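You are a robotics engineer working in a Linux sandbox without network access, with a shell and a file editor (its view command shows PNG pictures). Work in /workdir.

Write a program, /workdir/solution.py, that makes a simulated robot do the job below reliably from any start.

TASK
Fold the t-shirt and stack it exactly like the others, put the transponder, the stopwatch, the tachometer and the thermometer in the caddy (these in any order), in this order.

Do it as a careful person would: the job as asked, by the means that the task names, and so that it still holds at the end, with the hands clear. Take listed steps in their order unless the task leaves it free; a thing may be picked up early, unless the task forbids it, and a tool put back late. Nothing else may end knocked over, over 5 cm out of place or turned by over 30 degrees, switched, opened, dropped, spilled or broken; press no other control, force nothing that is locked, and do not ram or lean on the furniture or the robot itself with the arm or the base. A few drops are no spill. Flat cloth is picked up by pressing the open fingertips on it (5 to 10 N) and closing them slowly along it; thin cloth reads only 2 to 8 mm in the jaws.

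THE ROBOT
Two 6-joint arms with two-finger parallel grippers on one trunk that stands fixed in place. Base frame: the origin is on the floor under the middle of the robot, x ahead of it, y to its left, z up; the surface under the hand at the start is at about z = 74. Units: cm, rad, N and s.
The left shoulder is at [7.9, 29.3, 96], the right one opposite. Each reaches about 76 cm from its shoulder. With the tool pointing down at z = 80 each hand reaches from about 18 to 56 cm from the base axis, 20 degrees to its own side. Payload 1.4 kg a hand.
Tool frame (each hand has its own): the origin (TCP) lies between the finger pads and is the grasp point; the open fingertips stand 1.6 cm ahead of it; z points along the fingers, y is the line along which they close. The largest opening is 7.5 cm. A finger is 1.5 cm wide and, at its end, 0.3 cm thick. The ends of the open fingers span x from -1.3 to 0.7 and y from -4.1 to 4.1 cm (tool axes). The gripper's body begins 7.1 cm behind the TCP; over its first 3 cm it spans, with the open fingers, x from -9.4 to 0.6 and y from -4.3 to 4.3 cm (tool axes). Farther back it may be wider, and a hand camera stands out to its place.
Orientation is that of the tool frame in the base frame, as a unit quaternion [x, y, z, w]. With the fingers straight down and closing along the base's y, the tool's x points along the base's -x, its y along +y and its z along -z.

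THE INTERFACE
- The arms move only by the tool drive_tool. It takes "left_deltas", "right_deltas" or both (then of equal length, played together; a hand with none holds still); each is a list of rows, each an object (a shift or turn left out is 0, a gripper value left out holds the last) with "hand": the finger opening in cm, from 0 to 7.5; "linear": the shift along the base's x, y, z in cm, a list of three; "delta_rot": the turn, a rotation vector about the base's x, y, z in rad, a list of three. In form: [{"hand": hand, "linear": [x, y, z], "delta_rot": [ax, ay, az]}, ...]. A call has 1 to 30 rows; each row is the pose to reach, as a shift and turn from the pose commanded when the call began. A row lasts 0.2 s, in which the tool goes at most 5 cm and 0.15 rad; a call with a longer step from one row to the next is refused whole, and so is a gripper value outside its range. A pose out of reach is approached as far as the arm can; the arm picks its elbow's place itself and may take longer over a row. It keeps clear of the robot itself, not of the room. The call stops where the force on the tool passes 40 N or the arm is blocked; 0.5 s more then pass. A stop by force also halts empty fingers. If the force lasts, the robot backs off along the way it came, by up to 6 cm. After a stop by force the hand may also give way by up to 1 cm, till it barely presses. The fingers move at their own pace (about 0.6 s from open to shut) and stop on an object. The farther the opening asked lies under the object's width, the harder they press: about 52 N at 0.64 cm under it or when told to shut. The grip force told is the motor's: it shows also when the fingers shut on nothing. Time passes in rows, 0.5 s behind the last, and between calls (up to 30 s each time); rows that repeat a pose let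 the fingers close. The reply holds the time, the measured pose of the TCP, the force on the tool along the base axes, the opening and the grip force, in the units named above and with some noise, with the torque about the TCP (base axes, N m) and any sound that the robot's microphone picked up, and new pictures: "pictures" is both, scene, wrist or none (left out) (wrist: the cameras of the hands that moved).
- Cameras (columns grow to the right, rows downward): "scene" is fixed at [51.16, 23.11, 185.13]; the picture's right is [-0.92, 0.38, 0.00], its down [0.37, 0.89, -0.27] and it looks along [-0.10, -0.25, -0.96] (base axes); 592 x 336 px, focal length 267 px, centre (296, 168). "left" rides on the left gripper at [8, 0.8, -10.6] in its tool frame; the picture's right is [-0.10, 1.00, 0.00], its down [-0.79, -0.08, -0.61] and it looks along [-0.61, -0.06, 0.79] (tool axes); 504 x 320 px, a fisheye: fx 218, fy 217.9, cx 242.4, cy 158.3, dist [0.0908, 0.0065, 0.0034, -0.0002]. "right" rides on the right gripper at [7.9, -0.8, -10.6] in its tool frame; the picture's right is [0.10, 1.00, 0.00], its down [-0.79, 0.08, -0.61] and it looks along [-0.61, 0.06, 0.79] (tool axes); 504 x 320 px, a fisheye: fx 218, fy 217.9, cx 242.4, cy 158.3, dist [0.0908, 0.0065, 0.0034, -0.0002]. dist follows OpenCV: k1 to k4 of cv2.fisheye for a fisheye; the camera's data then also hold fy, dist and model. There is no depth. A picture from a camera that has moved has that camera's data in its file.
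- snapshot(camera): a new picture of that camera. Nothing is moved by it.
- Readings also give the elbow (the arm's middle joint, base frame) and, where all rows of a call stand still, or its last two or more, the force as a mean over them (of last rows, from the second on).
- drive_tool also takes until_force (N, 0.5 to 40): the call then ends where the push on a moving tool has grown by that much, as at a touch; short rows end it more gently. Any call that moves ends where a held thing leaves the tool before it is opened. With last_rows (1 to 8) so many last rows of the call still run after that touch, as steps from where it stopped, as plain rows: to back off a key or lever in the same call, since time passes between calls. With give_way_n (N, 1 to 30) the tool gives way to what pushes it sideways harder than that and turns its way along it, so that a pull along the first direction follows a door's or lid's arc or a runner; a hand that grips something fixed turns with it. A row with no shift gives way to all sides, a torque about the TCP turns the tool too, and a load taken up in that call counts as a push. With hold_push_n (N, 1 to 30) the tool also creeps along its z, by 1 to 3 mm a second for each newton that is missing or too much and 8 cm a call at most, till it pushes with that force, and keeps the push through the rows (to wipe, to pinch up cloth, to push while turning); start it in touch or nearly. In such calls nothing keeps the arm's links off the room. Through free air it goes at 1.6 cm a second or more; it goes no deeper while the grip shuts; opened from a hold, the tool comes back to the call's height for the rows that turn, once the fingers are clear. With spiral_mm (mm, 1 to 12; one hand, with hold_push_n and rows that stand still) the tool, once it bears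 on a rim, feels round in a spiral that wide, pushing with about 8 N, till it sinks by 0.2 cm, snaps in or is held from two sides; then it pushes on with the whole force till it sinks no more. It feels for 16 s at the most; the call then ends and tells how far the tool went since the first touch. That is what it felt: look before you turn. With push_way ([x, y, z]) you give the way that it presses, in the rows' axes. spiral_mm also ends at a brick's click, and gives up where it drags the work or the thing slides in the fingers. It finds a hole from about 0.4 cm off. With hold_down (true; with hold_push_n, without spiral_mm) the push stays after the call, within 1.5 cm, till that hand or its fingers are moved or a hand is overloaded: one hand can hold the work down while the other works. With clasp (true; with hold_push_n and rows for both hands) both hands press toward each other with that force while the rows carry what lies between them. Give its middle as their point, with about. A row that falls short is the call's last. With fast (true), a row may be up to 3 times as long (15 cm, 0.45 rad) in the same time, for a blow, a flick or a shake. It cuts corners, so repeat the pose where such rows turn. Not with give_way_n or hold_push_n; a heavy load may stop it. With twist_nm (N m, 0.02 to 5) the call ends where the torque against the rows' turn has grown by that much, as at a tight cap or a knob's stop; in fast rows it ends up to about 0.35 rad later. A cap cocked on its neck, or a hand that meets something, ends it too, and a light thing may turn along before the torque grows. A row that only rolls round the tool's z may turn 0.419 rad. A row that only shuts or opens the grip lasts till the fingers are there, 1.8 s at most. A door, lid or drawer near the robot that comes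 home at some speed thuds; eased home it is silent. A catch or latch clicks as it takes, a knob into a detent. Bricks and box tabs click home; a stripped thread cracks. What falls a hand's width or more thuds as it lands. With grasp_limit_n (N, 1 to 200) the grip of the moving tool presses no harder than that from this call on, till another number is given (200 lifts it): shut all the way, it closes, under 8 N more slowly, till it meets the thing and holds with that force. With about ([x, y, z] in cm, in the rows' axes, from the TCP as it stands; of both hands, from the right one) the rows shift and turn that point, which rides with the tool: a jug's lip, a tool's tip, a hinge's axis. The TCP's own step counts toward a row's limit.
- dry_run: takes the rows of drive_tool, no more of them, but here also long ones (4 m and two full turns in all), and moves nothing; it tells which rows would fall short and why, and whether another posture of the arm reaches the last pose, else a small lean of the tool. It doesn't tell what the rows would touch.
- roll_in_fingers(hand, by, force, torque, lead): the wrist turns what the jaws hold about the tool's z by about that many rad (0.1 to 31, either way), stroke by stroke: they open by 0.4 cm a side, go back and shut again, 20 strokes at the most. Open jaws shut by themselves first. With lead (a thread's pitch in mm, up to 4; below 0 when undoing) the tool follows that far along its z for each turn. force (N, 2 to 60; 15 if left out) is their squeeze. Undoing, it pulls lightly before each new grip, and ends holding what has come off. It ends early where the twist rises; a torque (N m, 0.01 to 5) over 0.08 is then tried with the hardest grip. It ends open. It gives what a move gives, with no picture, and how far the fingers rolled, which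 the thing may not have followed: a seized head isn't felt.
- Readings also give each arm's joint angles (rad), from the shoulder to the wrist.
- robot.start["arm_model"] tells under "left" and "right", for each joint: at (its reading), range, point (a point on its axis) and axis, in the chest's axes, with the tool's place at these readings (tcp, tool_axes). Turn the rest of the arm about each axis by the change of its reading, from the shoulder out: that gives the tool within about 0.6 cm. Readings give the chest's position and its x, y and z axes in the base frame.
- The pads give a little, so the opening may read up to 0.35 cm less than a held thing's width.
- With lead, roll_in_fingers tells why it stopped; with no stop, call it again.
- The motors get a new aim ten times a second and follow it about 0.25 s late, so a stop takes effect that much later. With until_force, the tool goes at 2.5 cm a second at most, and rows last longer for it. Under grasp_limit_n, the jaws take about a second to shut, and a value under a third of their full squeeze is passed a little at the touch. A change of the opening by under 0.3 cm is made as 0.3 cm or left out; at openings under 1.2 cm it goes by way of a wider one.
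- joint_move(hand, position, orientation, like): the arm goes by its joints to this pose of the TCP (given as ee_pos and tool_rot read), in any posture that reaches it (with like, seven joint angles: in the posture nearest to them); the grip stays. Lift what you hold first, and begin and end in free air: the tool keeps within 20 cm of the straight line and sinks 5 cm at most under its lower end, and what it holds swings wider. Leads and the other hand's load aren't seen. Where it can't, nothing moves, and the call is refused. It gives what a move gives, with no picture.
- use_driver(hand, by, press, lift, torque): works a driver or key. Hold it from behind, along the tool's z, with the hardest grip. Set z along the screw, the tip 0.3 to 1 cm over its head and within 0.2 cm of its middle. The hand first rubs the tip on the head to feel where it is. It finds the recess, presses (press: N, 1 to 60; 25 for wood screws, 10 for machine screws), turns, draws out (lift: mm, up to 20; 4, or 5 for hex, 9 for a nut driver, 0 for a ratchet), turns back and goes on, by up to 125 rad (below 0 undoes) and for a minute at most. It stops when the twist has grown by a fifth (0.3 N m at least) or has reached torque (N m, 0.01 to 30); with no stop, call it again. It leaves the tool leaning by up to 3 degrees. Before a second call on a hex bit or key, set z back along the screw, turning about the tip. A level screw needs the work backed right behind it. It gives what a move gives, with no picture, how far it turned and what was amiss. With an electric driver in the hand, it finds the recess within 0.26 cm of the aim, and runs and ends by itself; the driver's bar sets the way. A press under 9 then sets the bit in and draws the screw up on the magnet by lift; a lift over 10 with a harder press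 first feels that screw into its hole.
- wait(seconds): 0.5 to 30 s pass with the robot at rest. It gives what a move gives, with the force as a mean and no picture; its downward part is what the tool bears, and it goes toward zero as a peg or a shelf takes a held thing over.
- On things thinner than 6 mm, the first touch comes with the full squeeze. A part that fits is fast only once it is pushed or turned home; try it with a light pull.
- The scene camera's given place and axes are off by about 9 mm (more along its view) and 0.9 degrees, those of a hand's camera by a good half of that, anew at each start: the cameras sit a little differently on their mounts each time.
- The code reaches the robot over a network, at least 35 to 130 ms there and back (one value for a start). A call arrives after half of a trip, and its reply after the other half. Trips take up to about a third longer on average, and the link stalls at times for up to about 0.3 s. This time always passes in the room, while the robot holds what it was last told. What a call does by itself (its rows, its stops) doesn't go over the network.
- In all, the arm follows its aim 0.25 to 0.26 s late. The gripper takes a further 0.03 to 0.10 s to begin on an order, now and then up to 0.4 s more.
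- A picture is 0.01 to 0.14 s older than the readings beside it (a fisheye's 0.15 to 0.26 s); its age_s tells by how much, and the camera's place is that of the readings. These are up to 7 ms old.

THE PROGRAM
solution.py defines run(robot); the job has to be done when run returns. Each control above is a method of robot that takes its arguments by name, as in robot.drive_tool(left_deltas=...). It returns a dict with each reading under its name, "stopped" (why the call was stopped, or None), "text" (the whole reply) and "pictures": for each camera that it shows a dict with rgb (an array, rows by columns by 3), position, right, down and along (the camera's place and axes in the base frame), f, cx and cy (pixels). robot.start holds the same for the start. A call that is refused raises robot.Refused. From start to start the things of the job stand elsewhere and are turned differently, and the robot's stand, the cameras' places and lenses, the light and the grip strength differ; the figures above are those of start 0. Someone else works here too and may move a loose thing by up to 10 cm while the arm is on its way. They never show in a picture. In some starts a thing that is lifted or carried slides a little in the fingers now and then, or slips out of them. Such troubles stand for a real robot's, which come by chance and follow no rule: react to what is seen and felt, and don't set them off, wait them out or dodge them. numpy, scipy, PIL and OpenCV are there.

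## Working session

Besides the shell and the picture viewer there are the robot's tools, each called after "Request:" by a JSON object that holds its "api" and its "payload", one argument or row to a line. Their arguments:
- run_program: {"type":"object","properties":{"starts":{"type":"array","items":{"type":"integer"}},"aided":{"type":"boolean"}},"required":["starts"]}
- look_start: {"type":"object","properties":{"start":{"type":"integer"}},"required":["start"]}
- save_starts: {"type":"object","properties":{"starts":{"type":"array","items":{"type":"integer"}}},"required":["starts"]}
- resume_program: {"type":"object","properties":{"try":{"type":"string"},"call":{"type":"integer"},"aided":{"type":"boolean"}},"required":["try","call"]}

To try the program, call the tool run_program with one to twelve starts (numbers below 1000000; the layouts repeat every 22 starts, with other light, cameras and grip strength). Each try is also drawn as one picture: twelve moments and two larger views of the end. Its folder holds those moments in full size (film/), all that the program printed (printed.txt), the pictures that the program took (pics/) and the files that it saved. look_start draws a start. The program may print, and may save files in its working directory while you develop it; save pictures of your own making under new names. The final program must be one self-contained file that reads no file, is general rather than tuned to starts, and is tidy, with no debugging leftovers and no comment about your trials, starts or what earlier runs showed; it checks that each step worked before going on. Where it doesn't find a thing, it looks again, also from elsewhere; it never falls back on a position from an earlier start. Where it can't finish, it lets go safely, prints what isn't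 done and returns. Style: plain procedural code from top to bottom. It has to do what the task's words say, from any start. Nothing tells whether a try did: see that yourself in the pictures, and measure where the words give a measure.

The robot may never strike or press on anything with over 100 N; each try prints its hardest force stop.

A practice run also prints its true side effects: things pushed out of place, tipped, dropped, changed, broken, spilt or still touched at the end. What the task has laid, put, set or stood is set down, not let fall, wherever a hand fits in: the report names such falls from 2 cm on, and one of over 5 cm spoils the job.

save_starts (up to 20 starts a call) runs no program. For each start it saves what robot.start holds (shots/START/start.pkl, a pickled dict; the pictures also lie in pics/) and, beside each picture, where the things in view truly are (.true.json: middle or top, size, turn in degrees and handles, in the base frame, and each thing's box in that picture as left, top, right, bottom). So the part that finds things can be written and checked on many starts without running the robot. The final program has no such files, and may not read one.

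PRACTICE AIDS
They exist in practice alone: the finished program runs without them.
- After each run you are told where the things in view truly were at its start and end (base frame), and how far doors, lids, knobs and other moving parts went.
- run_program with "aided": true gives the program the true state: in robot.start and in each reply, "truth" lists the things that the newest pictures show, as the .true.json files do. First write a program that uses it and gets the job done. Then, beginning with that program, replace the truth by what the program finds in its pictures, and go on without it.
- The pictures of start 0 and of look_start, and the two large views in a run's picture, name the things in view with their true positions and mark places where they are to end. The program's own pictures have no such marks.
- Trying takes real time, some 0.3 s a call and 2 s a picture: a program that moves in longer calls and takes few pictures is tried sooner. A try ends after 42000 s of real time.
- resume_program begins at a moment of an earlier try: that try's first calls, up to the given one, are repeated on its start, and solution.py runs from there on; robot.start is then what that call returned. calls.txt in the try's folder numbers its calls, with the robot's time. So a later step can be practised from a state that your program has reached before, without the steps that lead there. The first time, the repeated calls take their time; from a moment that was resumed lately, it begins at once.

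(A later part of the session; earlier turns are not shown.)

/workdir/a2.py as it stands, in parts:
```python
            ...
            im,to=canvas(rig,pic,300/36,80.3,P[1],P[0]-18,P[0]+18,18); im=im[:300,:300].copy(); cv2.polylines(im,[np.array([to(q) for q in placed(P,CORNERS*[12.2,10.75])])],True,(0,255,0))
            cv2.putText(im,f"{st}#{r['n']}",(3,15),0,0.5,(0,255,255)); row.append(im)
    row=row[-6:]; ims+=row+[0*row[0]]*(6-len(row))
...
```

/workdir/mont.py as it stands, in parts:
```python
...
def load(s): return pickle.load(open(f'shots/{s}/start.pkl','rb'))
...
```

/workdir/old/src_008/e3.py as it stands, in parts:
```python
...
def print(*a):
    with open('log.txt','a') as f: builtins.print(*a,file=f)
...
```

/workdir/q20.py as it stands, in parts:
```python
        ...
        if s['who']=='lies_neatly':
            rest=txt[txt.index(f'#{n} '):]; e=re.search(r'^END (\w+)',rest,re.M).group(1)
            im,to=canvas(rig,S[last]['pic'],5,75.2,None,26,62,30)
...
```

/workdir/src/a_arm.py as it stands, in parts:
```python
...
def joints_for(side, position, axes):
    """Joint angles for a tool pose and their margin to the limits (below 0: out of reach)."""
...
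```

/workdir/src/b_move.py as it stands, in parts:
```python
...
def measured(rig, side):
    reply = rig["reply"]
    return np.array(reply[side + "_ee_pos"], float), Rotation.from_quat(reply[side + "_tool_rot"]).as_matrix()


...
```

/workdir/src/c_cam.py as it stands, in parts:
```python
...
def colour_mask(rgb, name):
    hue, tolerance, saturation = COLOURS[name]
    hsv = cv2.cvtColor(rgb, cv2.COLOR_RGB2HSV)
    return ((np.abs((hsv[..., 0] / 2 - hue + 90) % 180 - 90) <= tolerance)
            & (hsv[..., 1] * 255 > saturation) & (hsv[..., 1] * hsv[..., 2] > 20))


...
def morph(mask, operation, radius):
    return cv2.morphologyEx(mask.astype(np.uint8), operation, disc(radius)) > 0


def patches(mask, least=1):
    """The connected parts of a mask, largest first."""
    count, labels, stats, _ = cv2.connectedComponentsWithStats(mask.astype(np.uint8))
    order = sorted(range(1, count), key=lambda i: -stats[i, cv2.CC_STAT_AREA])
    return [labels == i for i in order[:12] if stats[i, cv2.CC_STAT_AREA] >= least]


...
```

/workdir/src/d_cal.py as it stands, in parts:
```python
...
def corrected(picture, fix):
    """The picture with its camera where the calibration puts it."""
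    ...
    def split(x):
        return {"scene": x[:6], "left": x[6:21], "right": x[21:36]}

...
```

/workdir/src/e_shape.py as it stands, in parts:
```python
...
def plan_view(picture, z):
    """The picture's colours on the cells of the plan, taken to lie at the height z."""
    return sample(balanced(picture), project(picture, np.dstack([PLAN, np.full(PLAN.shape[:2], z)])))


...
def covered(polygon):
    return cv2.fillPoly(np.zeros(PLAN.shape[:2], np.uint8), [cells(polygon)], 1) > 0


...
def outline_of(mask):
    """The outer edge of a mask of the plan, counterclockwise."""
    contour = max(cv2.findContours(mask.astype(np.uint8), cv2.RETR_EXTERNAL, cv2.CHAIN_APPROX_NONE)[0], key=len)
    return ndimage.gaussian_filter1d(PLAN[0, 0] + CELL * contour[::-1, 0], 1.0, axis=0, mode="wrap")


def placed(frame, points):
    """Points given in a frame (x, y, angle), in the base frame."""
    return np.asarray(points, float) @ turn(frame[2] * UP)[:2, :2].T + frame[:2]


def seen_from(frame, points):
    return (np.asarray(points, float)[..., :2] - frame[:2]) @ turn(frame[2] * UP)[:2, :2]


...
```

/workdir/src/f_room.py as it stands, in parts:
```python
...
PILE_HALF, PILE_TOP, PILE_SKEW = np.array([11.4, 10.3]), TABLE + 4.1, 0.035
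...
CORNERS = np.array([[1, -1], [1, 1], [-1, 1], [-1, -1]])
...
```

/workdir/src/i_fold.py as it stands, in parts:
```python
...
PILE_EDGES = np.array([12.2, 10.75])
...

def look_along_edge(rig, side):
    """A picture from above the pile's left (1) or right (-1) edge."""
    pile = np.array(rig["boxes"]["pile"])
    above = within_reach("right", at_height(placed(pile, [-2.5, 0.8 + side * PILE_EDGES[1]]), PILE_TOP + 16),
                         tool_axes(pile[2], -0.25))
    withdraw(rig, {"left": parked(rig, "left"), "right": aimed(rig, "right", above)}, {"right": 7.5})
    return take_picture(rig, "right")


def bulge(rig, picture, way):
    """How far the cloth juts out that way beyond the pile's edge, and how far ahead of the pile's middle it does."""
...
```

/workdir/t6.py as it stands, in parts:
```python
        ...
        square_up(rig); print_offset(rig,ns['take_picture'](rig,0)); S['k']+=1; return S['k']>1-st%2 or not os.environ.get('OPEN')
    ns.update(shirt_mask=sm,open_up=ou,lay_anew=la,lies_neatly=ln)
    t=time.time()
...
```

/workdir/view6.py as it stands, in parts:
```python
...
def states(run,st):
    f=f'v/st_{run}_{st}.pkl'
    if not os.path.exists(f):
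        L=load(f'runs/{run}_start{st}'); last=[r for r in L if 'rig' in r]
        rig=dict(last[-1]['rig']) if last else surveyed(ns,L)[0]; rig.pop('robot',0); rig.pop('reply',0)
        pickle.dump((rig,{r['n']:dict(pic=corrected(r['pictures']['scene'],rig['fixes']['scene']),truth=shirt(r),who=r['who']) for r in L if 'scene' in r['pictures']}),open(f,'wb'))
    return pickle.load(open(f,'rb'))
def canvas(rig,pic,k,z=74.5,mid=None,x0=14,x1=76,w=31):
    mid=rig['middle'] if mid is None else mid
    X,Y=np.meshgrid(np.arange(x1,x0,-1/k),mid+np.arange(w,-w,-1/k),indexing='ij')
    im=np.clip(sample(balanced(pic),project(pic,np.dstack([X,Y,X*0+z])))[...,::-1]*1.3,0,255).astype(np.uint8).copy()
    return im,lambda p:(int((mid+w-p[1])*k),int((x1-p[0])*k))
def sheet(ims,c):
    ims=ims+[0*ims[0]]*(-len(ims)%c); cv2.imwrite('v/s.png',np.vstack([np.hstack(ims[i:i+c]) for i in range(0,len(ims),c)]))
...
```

View /workdir/v/s.png

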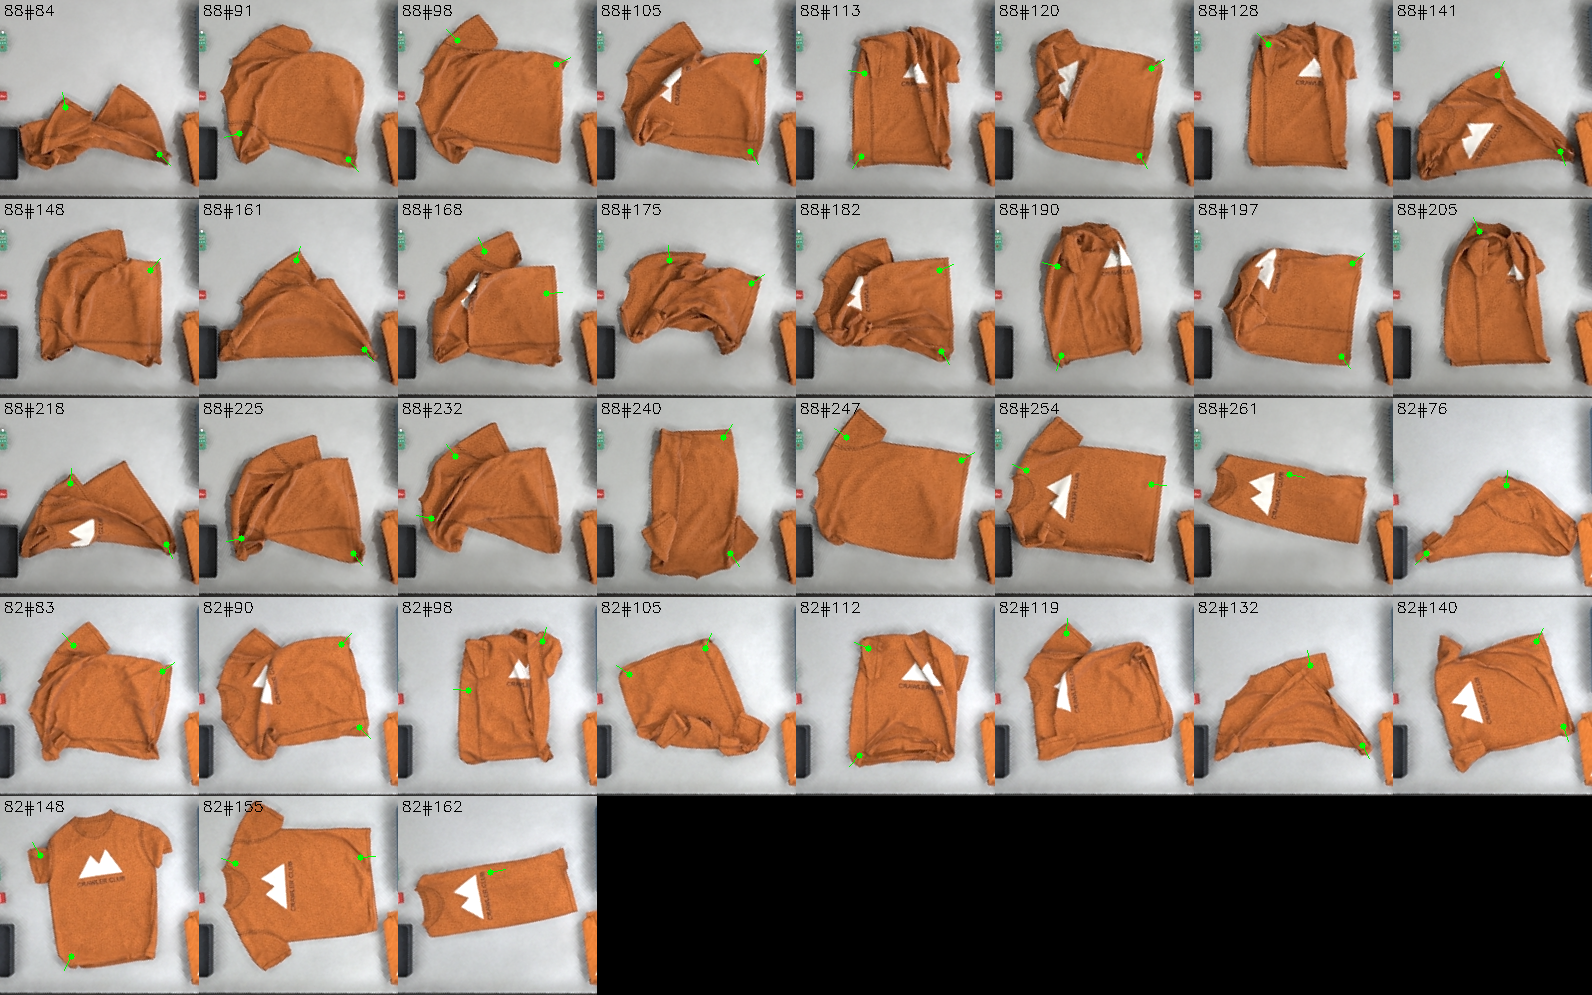

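```bash
cd /workdir && export OMP_NUM_THREADS=1 && cat > b1.py <<'EOF'
# transitions from logs
import glob,re,sys,collections
import numpy as np
rows=[]
for run in sys.argv[1:]:
  for d in sorted(glob.glob(f'runs/{run}_start*')):
    try: txt=open(d+'/log.txt').read()
    except: continue
    parts=re.split(r'^(?=LOOK)',txt,flags=re.M)[1:]; seq=[]
    for p in parts:
        area=float(re.match(r'LOOK area ([\d.]+)',p)[1]); white=float(re.search(r'white ([\d.]+)',p)[1])
        m=re.search(r'^MATCH \[.*, ([-\d.]+)\] agree ([-\d.]+)',p,re.M); ag=float(m[2]) if m else None
        s=re.search(r'^STRIP (\w+)',p,re.M)
        r=re.search(r'^RELAY (\w+) .*? (True|False) cost ([-\d.]+)',p,re.M)
        name=(r[1]+'*'*(r[2]=='True')) if r else 'STACK' if s and s[1]=='True' else 'open'
        if re.search('^NO PINCH',p,re.M) and name not in('STACK',) and not re.search('lay_anew|take_far_end',p): name='x'
        if re.search('^NO LAY',p,re.M): name+='!'
        seq.append((name,ag,area,white))
    seq=[s for s in seq if s[0]!='x']
    print(d[5:],' '.join(f"{'' if a is None else int(100*a)}{'u' if w>8 else ''}:{n}" for n,a,ar,w in seq))
EOF
python b1.py 022 023 024 025 026 027
```

```text
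Traceback (most recent call last):
  File "/workdir/b1.py", line 11, in <module>
    area=float(re.match(r'LOOK area ([\d.]+)',p)[1]); white=float(re.search(r'white ([\d.]+)',p)[1])
               ~~~~~~~~~~~~~~~~~~~~~~~~~~~~~~~~~^^^
TypeError: 'NoneType' object is not subscriptable
```

```bash
cd /workdir && export OMP_NUM_THREADS=1 && ls runs | cut -c1-3 | uniq -c | tail -12; sed -i "s/re.split(r'^(?=LOOK)'/re.split(r'^(?=LOOK area)'/" b1.py; python b1.py 021 022 023 024 025 026 027
```

```text
     12 016
     12 017
     12 018
     12 019
      1 020
      1 021
      1 022
     12 023
     12 024
     12 025
     12 026
     12 027
021_start31 
022_start31 
023_start33 
023_start34 
023_start35 
023_start36 
023_start37 
023_start38 
023_start39 
023_start40 
023_start41 
023_start42 
023_start43 
023_start44 
024_start45 
024_start46 
024_start47 
024_start48 
024_start49 
024_start50 
024_start51 
024_start52 
024_start53 
024_start54 
024_start55 
024_start56 
025_start57 
025_start58 
025_start59 
025_start60 
025_start61 
025_start62 
025_start63 
025_start64 
025_start65 
025_start66 
025_start67 
025_start68 
026_start69 25:open 55:guess 50:open 71:side* 64:side* 59u:fold u:side* 22u:guess 20u:side 28u:top 63u:side 70u:fold u:STACK 45u:guess 83:hem 75:side 102:side* 52u:fold u:STACK
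026_start70 25:open 66:side* 83:side* 81u:fold u:STACK
026_start71 23:open 54:top* 37:guess 35:open 60:side* 70u:fold u:STACK
026_start72 23:open 42:guess 59:side* 61u:side* 114:side* 79u:fold u:STACK
026_start73 23:open 46:guess 63:side* 82u:fold u:STACK
026_start74 27:open 75:top* 34:hem* 72u:side 99u:fold u:STACK
026_start75 24:open 67:top* 65:side 80:side* 99u:fold u:STACK
026_start76 32u:open 41u:guess 91:side* 74u:fold u:STACK
026_start77 28:open 64:top* 62u:side 94u:fold u:STACK
026_start78 23:open 73:top* 60:hem* 76u:side 106u:side* 101:side* 62u:fold u:STACK
026_start87 26:open 36u:guess 37:open 28u:guess 72:top 61:hem* 53u:side 68u:fold u:STACK
026_start89 31u:open 56:guess 53:open 63:top* 52u:side 64u:top 63u:side 76u:fold u:STACK
027_start109 27u:open 34u:guess 84u:top 59u:side 78u:fold u:STACK 50u:guess 37u:side 107u:fold u:STACK 82:hem* 76u:side 74u:fold u:STACK 83u:top* 53:side 104:side* 75u:fold u:side* 25:side* 44u:hem 27u:side 36u:hem 26u:side 60u:open 42u:guess
027_start79 30:open 60:top* 67:hem* 86:side 101:side* 93u:fold u:STACK
027_start80 23:open 34:side 86u:top 69u:side 86u:fold u:STACK 88:hem* 83u:side 93u:fold u:STACK
027_start81 28:open 100:hem* 75u:side 99u:top 51u:side 87u:fold u:side* 70:hem 74:side 78:hem* 37:guess 103u:top 57u:side 54u:open 43u:guess 102:side* 73u:fold u:side* 73:hem 74:side 82:top! 75:side 107:side* 77u:fold u:STACK
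027_start82 27:open 50:guess 56:side* 52u:hem 30u:top* 61:hem* 51u:side 46u:open 69:side* 60u:hem 87u:side 121u:fold u:STACK
027_start83 28:open 54:top* 47:hem* 48u:side 62u:top 56u:side 82u:fold u:STACK
027_start84 28:open 71:side 99:side* 81u:fold u:STACK 57u:guess 52:hem* 68u:side 87u:fold u:STACK
027_start85 38u:open 76:side* 53u:side* 81:top 61:side 51:side* 45u:hem 37u:open 49u:guess 57:side 64:side* 53u:top 49u:side 50u:top 45u:open 39:top* 28u:hem* 28:side 61:side* 50u:top 79u:side 88u:fold u:side* 25:hem* 54u:guess 41u:side* 60:top 65:hem* 66u:side 66u:fold u:side* 43:side* 68u:fold u:side* 37:side* 52u:top 54u:side 77u:fold u:STACK
027_start86 26:open 55:guess 71:side* 13:side* 32u:hem 16u:top* -30:hem* -18u:open 40u:guess 42:open 64:top* 52u:side 92u:fold u:side* 20:side* 36u:hem 34u:side 59u:hem 45u:side 50u:open 59u:guess 27:open 51u:guess 51:open 52:guess 53u:open 47u:guess 35:open 55u:guess 44:open 43u:guess 30:side* 27u:top 69u:side 99u:fold u:STACK 61:guess
027_start88 23:open 26:guess 65:side 74:side* 55u:hem 34u:side 64u:hem 42u:open 51u:guess 45:open 56:guess 46u:side* 23:side* 26u:hem 24u:side 50u:hem 36u:open 43u:guess 41:side 28:top 60:side 98:side* 96u:fold u:STACK
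027_start90 28:open 57u:guess 101u:hem 92u:side 109u:fold u:STACK
027_start91 24:open 59:guess 37:open 72:top* 32:hem* 48u:side 90u:fold u:STACK 45:guess 104u:top 70u:side 97u:fold u:STACK
```

```bash
cd /workdir && export OMP_NUM_THREADS=1 && grep -vE "^#" runs/025_start57/log.txt | cut -c1-200 | head -40; python view6.py 027 10 2.9 85: 86:
```

```text
BOX bound [ 50.   69.6   0.   60.   20.  200. ] None
BOX transponder [42.2 24.3  1.5  1.7  1.4 76. ] ('err', array([0.3, 0.4]), 4.0)
BOX stopwatch [52.5 37.6  0.6  2.3  2.5 76. ] ('err', array([0.4, 0.4]), -26.1)
BOX tachometer [66.2 28.   0.1  3.1  1.7 76. ] ('err', array([0.5, 0.5]), 0.0)
BOX thermometer [48.  23.9  0.6  1.4  2.9 76. ] ('err', array([-0. ,  0.6]), -3.1)
BOX pile [ 30.2 -40.4   0.   11.4  10.3  78.1] ('err', array([ 0.2, -0.2]), -0.6)
BOX caddy [28.4 32.6  0.   8.   8.  77.5] ('err', array([0.2, 0.9]), 0.4)
BOX basket [ 62.8 -39.6   0.   16.3  12.4  84.5] None
ITEMS sto[52.4 37.6]e[0.3 0.4]a3t0 tac[65.2 27.8]e[-0.5  0.3]a1t0 the[48. 24.]e[0.  0.7]a-3t0 tra[42.2 24.3]e[0.3 0.4]a1t0 cad[28.4 32.5]e[0.2 0.8]a1t0
ITEMS GRIP True [0.0, 0.0, -1.0] 3.14 0 the[48.  23.7]e[0.  0.4]a-0t0
SET [50.4 28.2 74.3] [50.5 28.2 74.2]
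ITEMS sto[52.4 37.6]e[0.3 0.4]a3t0 tac[66.2 28. ]e[0.5 0.5]a0t0 the[50.7 28.4]e[-0.1  0.4]a-0t0 tra[42.2 24.3]e[0.3 0.4]a4t0 cad[28.4 32.6]e[0.2 0.9]a0t0
ITEMS GRIP True [0.0, 0.0, -1.0] 3.14 0 tra[42.1 24.1]e[0.2 0.2]a-0t0
SET [42.4 32.2 74.3] [42.4 32.2 74.2]
ITEMS sto[52.4 37.6]e[0.3 0.4]a3t0 tac[65.2 27.9]e[-0.5  0.4]a-2t0 the[50.7 28.4]e[-0.1  0.4]a1t0 tra[42.9 32.4]e[0.3 0.4]a1t0 cad[28.4 32.6]e[0.2 0.9]a0t0
PLACE [44.84, -21.55, -0.06] 3.7
LOOK A[50.2 -5.  74.2] B[42.6 -6.8 74.1] C[40.4  5.3 74.1] D[ 48.2 -11.8  74.3] N[33.   0.8 74.1] top 86.8 open 0.17
MATCH [18.38, -34.28, 5.98] agree 0.25 area 282.75 white 1.0 False
PINCH {'right': (array([50.2, -9.5]), 2.56, [0.01, 0.14, -0.99], 0.99)}
LENGTH 50.2 A[ 55.2   6.3 103.6] B[53.6  5.9 85.4] C[46.8  6.7 85.1] D[ 55.2   2.9 126.7] N[ 43.4   2.4 105.3] top 133.2 open 0.1
PINCH {'left': (array([46.7, -1.2]), -1.49, [0.09, -0.06, -0.99], 0.08)}
LOOK A[ 55.9 -27.2  74.2] B[60.2  6.2 75.1] C[27.9 19.  75.3] D[ 33.7 -29.1  75.9] N[41.  -4.3 74.2] top 77.1 open 0.67
MATCH [59.85, -9.62, 1.5] agree 0.58 area 1172.375 white 3.8125 False
OPTION guess False -1.42 twist -1.18 travel 3.14 plan 0.86
RELAY guess {'left': array([26., 13.]), 'right': array([ 26. , -18.6])} 3.1 False
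PINCH {'left': (array([29.4, 16.4]), -1.06, [0.03, -0.05, -1.0], 0.51), 'right': (array([58.5,  4.2]), -2.59, [0.19, 0.73, -0.66], 1.29)}
LANDED {'left': array([0.3, 0.2, 0.2]), 'right': array([0.2, 0. , 0.1])} False
LOOK A[ 54.3 -28.1  74.2] B[ 27.8 -19.7  75.7] C[24.6 14.6 77. ] D[69.7  4.3 74.6] N[48.8 20.6 74.2] top 77.3 open 0.92
MATCH [39.64, -24.35, -0.23] agree 1.12 area 1684.8125 white 0.0 False
CLEAN {'hem corner': [0.1, 0.0], 'hem fold': [0.0, 0.0], 'sleeve': [1.5, 2.3], 'shoulder': [0.0, 0.0], 'yoke': [0.0, 0.0], 'shoulder fold': [0.0, 0.0]}
OPTION side True 2.02 twist 0.35 travel 3.08 plan 0.29
RELAY side {'left': array([30.3, 18.5]), 'right': array([ 31.8, -17.2])} 3.1 True
PINCH {'left': (array([64.3, 10.5]), -2.34, [0.46, -0.4, -0.79], -0.65), 'right': (array([ 53.4, -23.6]), 3.03, [-0.05, 0.0, -1.0], 1.49)}
LANDED {'left': array([ 0.2, -0.4,  0.1]), 'right': array([0.1, 0.3, 0.1])} False
LOOK A[ 30.8 -21.2  74.7] B[ 64.2 -19.6  74.2] C[66.9 13.7 74.1] D[33.3 13.2 76.6] N[44.3 25.7 74.2] top 77.6 open 0.88
MATCH [47.69, -20.39, 0.06] agree 0.85 area 1626.75 white 61.0 True
CLEAN {'hem corner': [0.0, 0.0], 'hem fold': [0.0, 0.0], 'sleeve': [2.7, 4], 'shoulder': [0.1, 0.7], 'yoke': [0.1, 0.0], 'shoulder fold': [0.2, 0.3]}
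OPTION fold False 2.15 twist -0.15 travel -0.06 plan 0.02
RELAY fold {'left': array([56.9, 21.9]), 'right': array([ 52., -21.])} -0.1 False
PINCH {'left': (array([54.7, 22.6]), -1.86, [0.12, -0.09, -0.99], -0.29), 'right': (array([ 56.1, -17.2]), 1.63, [0.16, 0.07, -0.99], 0.06)}
```

View /workdir/v/s.png

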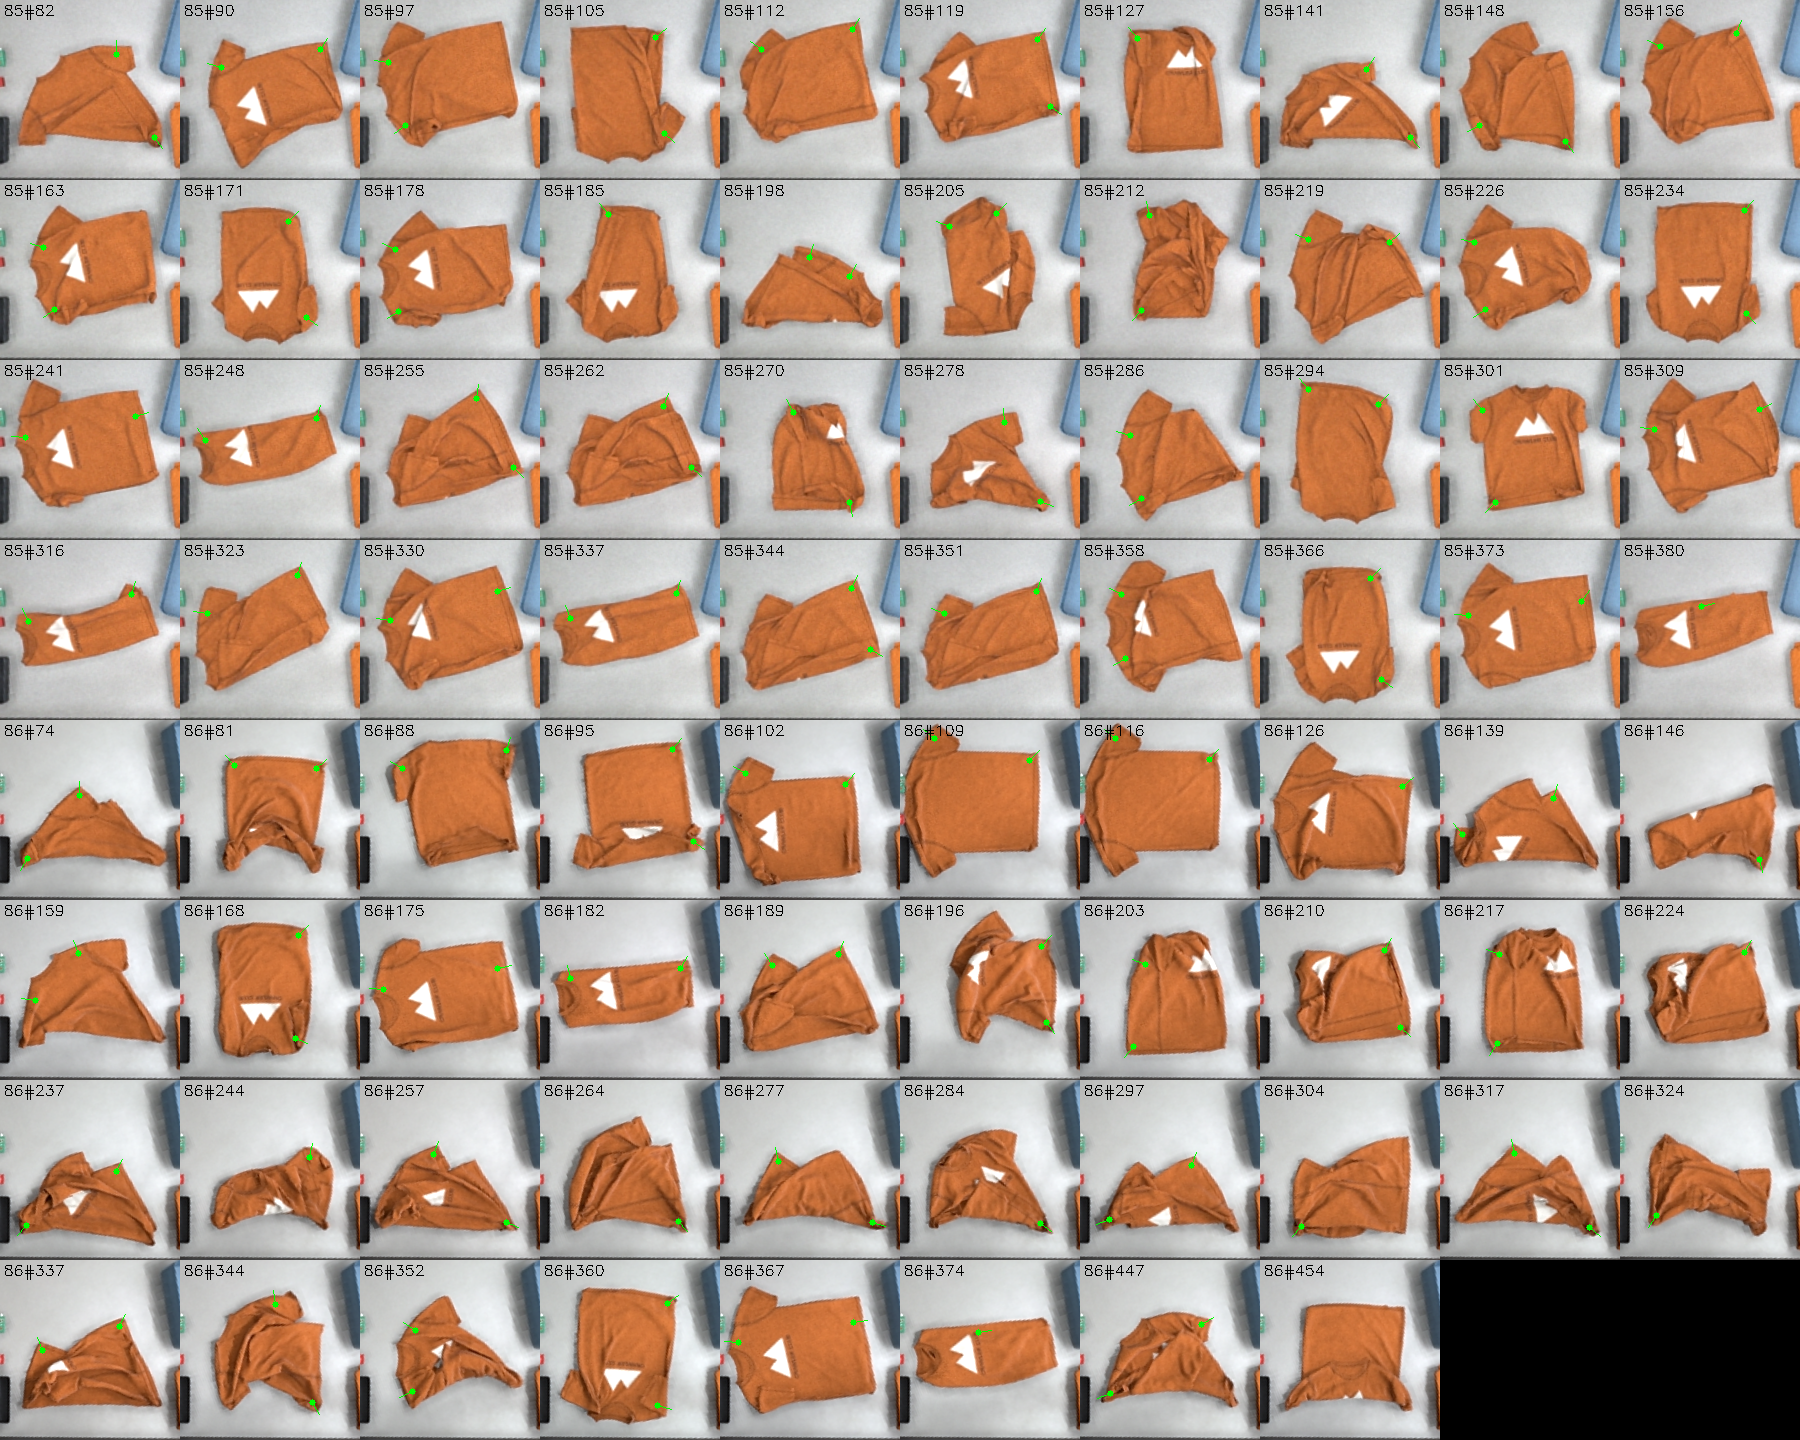

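```bash
cd /workdir && export OMP_NUM_THREADS=1 && cat > b2.py <<'EOF'
# near jut from the last two wrist views of each stacking
from view6 import *
import glob
ims=[]
for run in sys.argv[1:]:
  for d in sorted(glob.glob(f'runs/{run}_start*'),key=lambda d:int(d.split('start')[1])):
    st=int(d.split('start')[1]); txt=open(d+'/log.txt').read(); rig,S=states(run,st); P=np.array(rig['boxes']['pile']); L=load(d); pics=[]
    for i,r in enumerate(L):
        if 'look_along_edge' in r['who'] and 'right' in r['pictures']:
            tool=measured(dict(reply=L[i-1]),'right'); pics.append(corrected(dict(r['pictures']['right'],side='right',tool=tool,joints=joints_for('right',*tool)[0]),rig['fixes']['right']))
        if r['who']=='lies_neatly' and 'scene' in r['pictures']:
            out=[]
            for pic in pics[-2:]:
                cloth = colour_mask(plan_view(pic, PILE_TOP + 1), "cloth") & covered(placed(P, CORNERS * (PILE_EDGES + 7)))
                o=outline_of(patches(morph(cloth, cv2.MORPH_OPEN, 2))[0]); out+=[(round(float(-seen_from(P,o)[:,0].min()-12.2),1),round(float(o[:,0].min()),1),round(float(seen_from(P,o)[:,0].max()-12.2),1))]
            rest=txt[txt.index(f"#{r['n']} "):]; e=re.search(r'^END (\w+)',rest,re.M).group(1); p=re.search(r'^PRINT (.*)',rest,re.M)
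            print(run,st,r['n'],e,'pile',P[:3].round(2).tolist(),out,'far',round(bulge(rig,S[r['n']]['pic'],[1,0])[0],1),p and p[1],flush=True)
            if run=='027':
                im,to=canvas(rig,pics[-2],300/36,79.1,P[1],P[0]-18,P[0]+18,18); im=im[:300,:300].copy(); cv2.polylines(im,[np.array([to(q) for q in placed(P,CORNERS*[12.2,10.75])])],True,(0,255,0)); cv2.putText(im,f"{st}#{r['n']}",(3,15),0,0.5,(0,255,255)); ims.append(im)
sheet(ims,6)
EOF
python b2.py 026 027
```

```text
026 69 213 False pile [29.82, -32.37, -0.01] [(1.6, 16.0, -0.9), (1.6, 16.0, 0.3)] far -0.1 [ 0.2 -1.1]
026 69 310 True pile [29.82, -32.37, -0.01] [(0.8, 16.8, -0.9), (0.8, 16.8, -0.7)] far -0.8 [ 0.2 -1.1]
026 70 105 True pile [29.9, -43.17, 0.02] [(0.4, 17.2, -0.7), (0.6, 17.2, 0.3)] far 0.3 [ 0.7 -1.5]
026 71 125 True pile [37.18, -31.73, 0.05] [(0.9, 24.3, -1.7), (0.6, 24.5, -1.2)] far -0.2 [ 0.6 -0.9]
026 72 142 True pile [32.01, -36.99, -0.09] [(0.4, 19.2, -1.2), (0.5, 19.0, -1.6)] far -0.5 [ 0.5 -1.1]
026 73 139 True pile [29.78, -33.39, 0.03] [(1.1, 16.5, -1.6), (1.0, 16.8, -2.4)] far 0.0 [-2.1 -1.1]
026 74 129 True pile [28.91, -42.19, 0.0] [(-0.5, 17.2, 0.7), (-0.5, 17.2, -1.4)] far 1.4 [ 2.9 -0.6]
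026 75 122 True pile [30.25, -33.36, -0.02] [(0.9, 17.0, 0.2), (0.7, 17.3, -0.8)] far -0.5 [ 0.3 -1.1]
026 76 121 True pile [29.94, -21.15, 0.05] [(1.2, 16.8, -0.8), (1.1, 16.8, 0.9)] far 0.7 [1.3 1. ]
026 77 123 True pile [29.49, -39.54, -0.03] [(-0.2, 17.5, -0.7), (-0.2, 17.5, -0.1)] far 0.4 [0.3 1.4]
026 78 172 True pile [29.68, -34.12, 0.08] [(0.9, 16.8, -0.1), (1.2, 16.8, -0.1)] far 0.0 [ 2.5 -2.4]
026 87 163 True pile [30.57, -39.85, 0.07] [(1.0, 17.5, -0.3), (0.9, 17.5, -0.0)] far -0.5 [-0.1  1.2]
026 89 148 True pile [28.55, -39.68, -0.01] [(-0.9, 17.2, 0.2), (-0.7, 17.0, -1.0)] far 1.2 [2.6 1.6]
027 79 117 True pile [30.19, -40.35, 0.03] [(-0.2, 18.3, -0.7), (-0.4, 18.5, 1.0)] far 0.0 [-0.7 -1.4  3.8]
027 80 148 False pile [29.23, -42.92, 0.0] [(0.8, 16.2, -0.5), (0.5, 16.5, -0.2)] far -0.5 [ 0.6 -1.4  1.4]
027 80 210 True pile [29.23, -42.92, 0.0] [(0.8, 16.2, -1.0), (0.8, 16.3, -0.5)] far -0.7 [ 0.6 -1.7  3.7]
027 81 323 True pile [29.64, -38.29, 0.02] [(1.1, 16.5, -2.5), (1.0, 16.5, -1.9)] far -0.4 [-0.2 -2.7  2.8]
027 82 179 True pile [29.14, -29.75, 0.04] [(1.2, 15.8, -1.9), (1.0, 16.0, -2.1)] far -0.6 [-0.  -1.8  0.8]
027 83 156 True pile [35.25, -36.9, 0.06] [(0.3, 22.8, -1.3), (0.2, 23.0, -1.6)] far 0.4 [-0.3 -0.7  3.3]
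027 84 113 False pile [28.84, -27.47, 0.08] [(1.7, 15.3, -1.5), (1.7, 15.2, -1.9)] far -0.5 [ 1.4 -2.8 -8.8]
027 84 192 True pile [28.84, -27.47, 0.08] [(0.5, 16.2, -1.0), (0.4, 16.2, -0.4)] far -0.5 [ 1.5 -1.1  6.2]
027 85 405 True pile [29.61, -32.3, 0.01] [(2.0, 15.5, -1.5), (1.2, 16.2, -1.4)] far 0.5 [-0.1 -1.5  0.3]
027 86 422 False pile [29.84, -42.61, 0.09] [(1.6, 16.2, -1.8), (1.4, 16.2, -0.8)] far -0.2 [ 1.5 -3.1 -7.5]
027 88 287 True pile [30.27, -32.91, 0.12] [(-0.1, 17.8, 0.2), (0.1, 17.8, 0.2)] far -0.1 [ 0.  -0.5 -5.9]
027 90 137 True pile [29.38, -37.81, -0.05] [(0.8, 16.2, -0.1), (0.7, 16.3, -0.3)] far 0.4 [-0.4 -0.3 -1.8]
027 91 171 False pile [29.4, -32.49, -0.02] [(1.2, 16.0, -0.1), (0.9, 16.3, 0.0)] far 0.8 [0.1 1.2 8.5]
027 91 251 True pile [29.4, -32.49, -0.02] [(1.0, 16.2, -1.1), (0.5, 16.5, 0.3)] far 0.2 [0.7 0.3 7.8]
027 109 130 False pile [30.05, -39.69, 0.02] [(2.0, 16.0, -2.6), (1.9, 16.0, -1.8)] far -0.3 [-0.1 -2.3 -1.5]
027 109 184 False pile [30.05, -39.69, 0.02] [(1.1, 16.8, -1.7), (1.1, 16.8, -1.4)] far -0.3 [inf inf inf]
027 109 252 False pile [30.05, -39.69, 0.02] [(1.0, 17.0, -1.9), (0.9, 17.0, -0.9)] far -0.3 [inf inf inf]
```

View /workdir/v/s.png

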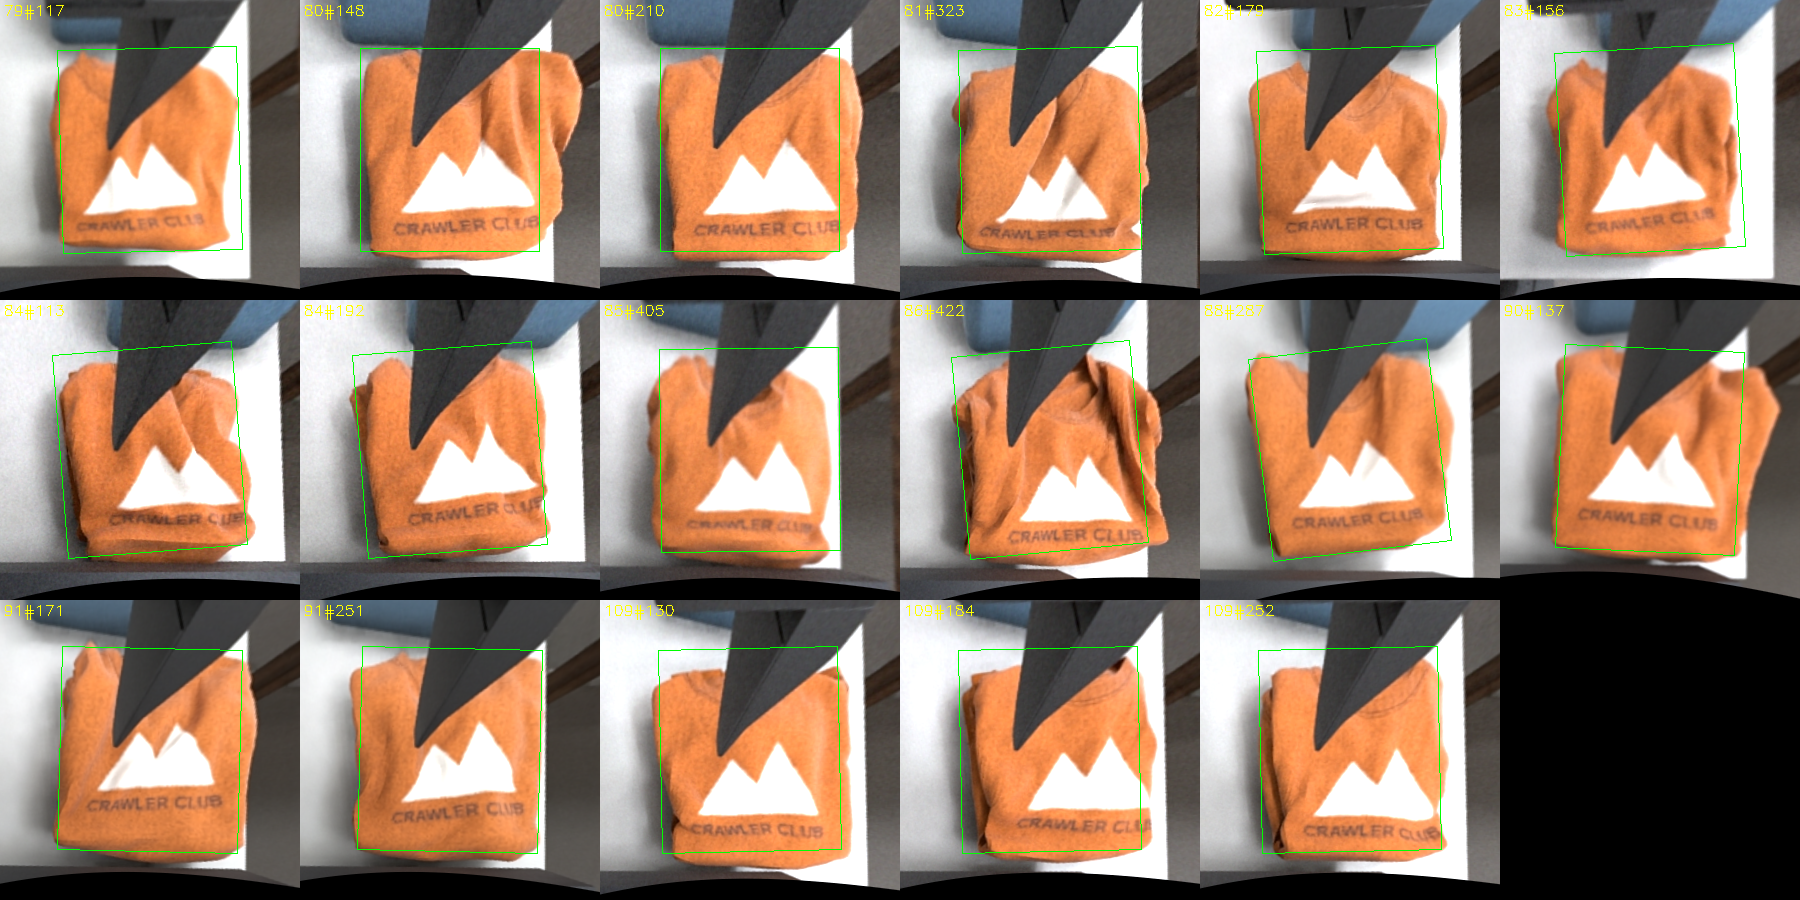

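```bash
cd /workdir && export OMP_NUM_THREADS=1 && cat > b3.py <<'EOF'
from view6 import *
import glob
ims=[]
for st in (79,80,81,82,84,85,90,91,109):
    run='027'; d=f'runs/{run}_start{st}'; rig,S=states(run,st); P=np.array(rig['boxes']['pile']); L=load(d); pics=[]
    for i,r in enumerate(L):
        if 'survey' in r['who'] and 'right' in r['pictures']:
            tool=measured(dict(reply=L[i-1]),'right'); pics.append(corrected(dict(r['pictures']['right'],side='right',tool=tool,joints=joints_for('right',*tool)[0]),rig['fixes']['right']))
    sc=[s['pic'] for s in S.values() if 'survey' in s['who']]
    for pic in [pics[1],sc[0]]:
        im,to=canvas(rig,pic,300/36,77.8,P[1],P[0]-18,P[0]+18,18); im=im[:300,:300].copy(); cv2.polylines(im,[np.array([to(q) for q in placed(P,CORNERS*[12.2,10.75])])],True,(0,255,0)); cv2.putText(im,f"{st} {pic['position'].round()}",(3,15),0,0.5,(0,255,255)); ims.append(im)
sheet(ims,6)
EOF
python b3.py; ls shots | head -3; cat shots/0/pics/*scene*.true.json | head -c 1800
```

```text
0
1
10
{"time_s": 0.0, "things": [{"name": "orange club t-shirt", "centre": [44.0, 0.3, 77.7], "corners": [[53.7, 0.4, 80.6], [41.9, 12.7, 75.0], [33.3, 0.1, 74.3], [46.0, -9.6, 75.4]], "top_z": 85.9, "own_corners": [[45.2, -6.5, 74.2], [42.2, -2.1, 74.2], [43.0, 11.3, 74.1], [50.3, -1.1, 74.5]], "lies_open": 0.16, "neck": [44.7, 3.7, 79.8], "box": [265, 160, 313, 206]}, {"name": "transponder", "centre": [40.1, 29.0, 74.8], "size": [3.4, 2.6, 1.7], "yaw": -88.0, "tilt": 0, "foot_top_z": [74.0, 75.7], "box": [319, 237, 328, 247]}, {"name": "race caddy", "top": [28.2, 36.7, 74.4], "size": [15.4, 15.4], "yaw": -90.0}, {"name": "stopwatch", "centre": [51.9, 40.1, 74.8], "size": [4.8, 5.2, 1.7], "yaw": 148.0, "tilt": 0, "foot_top_z": [74.0, 75.7], "box": [301, 275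, 314, 289]}, {"name": "tachometer", "centre": [40.3, 39.9, 74.9], "size": [3.4, 6.4, 1.9], "yaw": 169.0, "tilt": 0, "foot_top_z": [74.0, 75.9], "box": [328, 260, 341, 279]}, {"name": "thermometer", "centre": [63.9, 26.0, 74.9], "size": [2.8, 6.4, 1.8], "yaw": -144.0, "tilt": 0, "foot_top_z": [74.0, 75.8], "box": [258, 253, 274, 266]}, {"name": "caddy", "centre": [28.2, 36.7, 75.7], "size": [16.0, 16.0, 3.5], "yaw": -90.0, "tilt": 0, "foot_top_z": [74.0, 77.5], "box": [333, 223, 387, 277]}, {"name": "folded club t-shirt", "centre": [30.4, -32.9, 77.1], "size": [21.5, 24.4, 2.1], "yaw": -83.0, "tilt": 0, "foot_top_z": [76.1, 78.1], "box": [257, 76, 311, 131]}, {"name": "folded club t-shirt", "centre": [30.7, -33.3, 75.0], "size": [21.5, 24.4, 2.1], "yaw": -85.0, "tilt": 0, "foot_top_z": [73.8, 76.2]}]}
```

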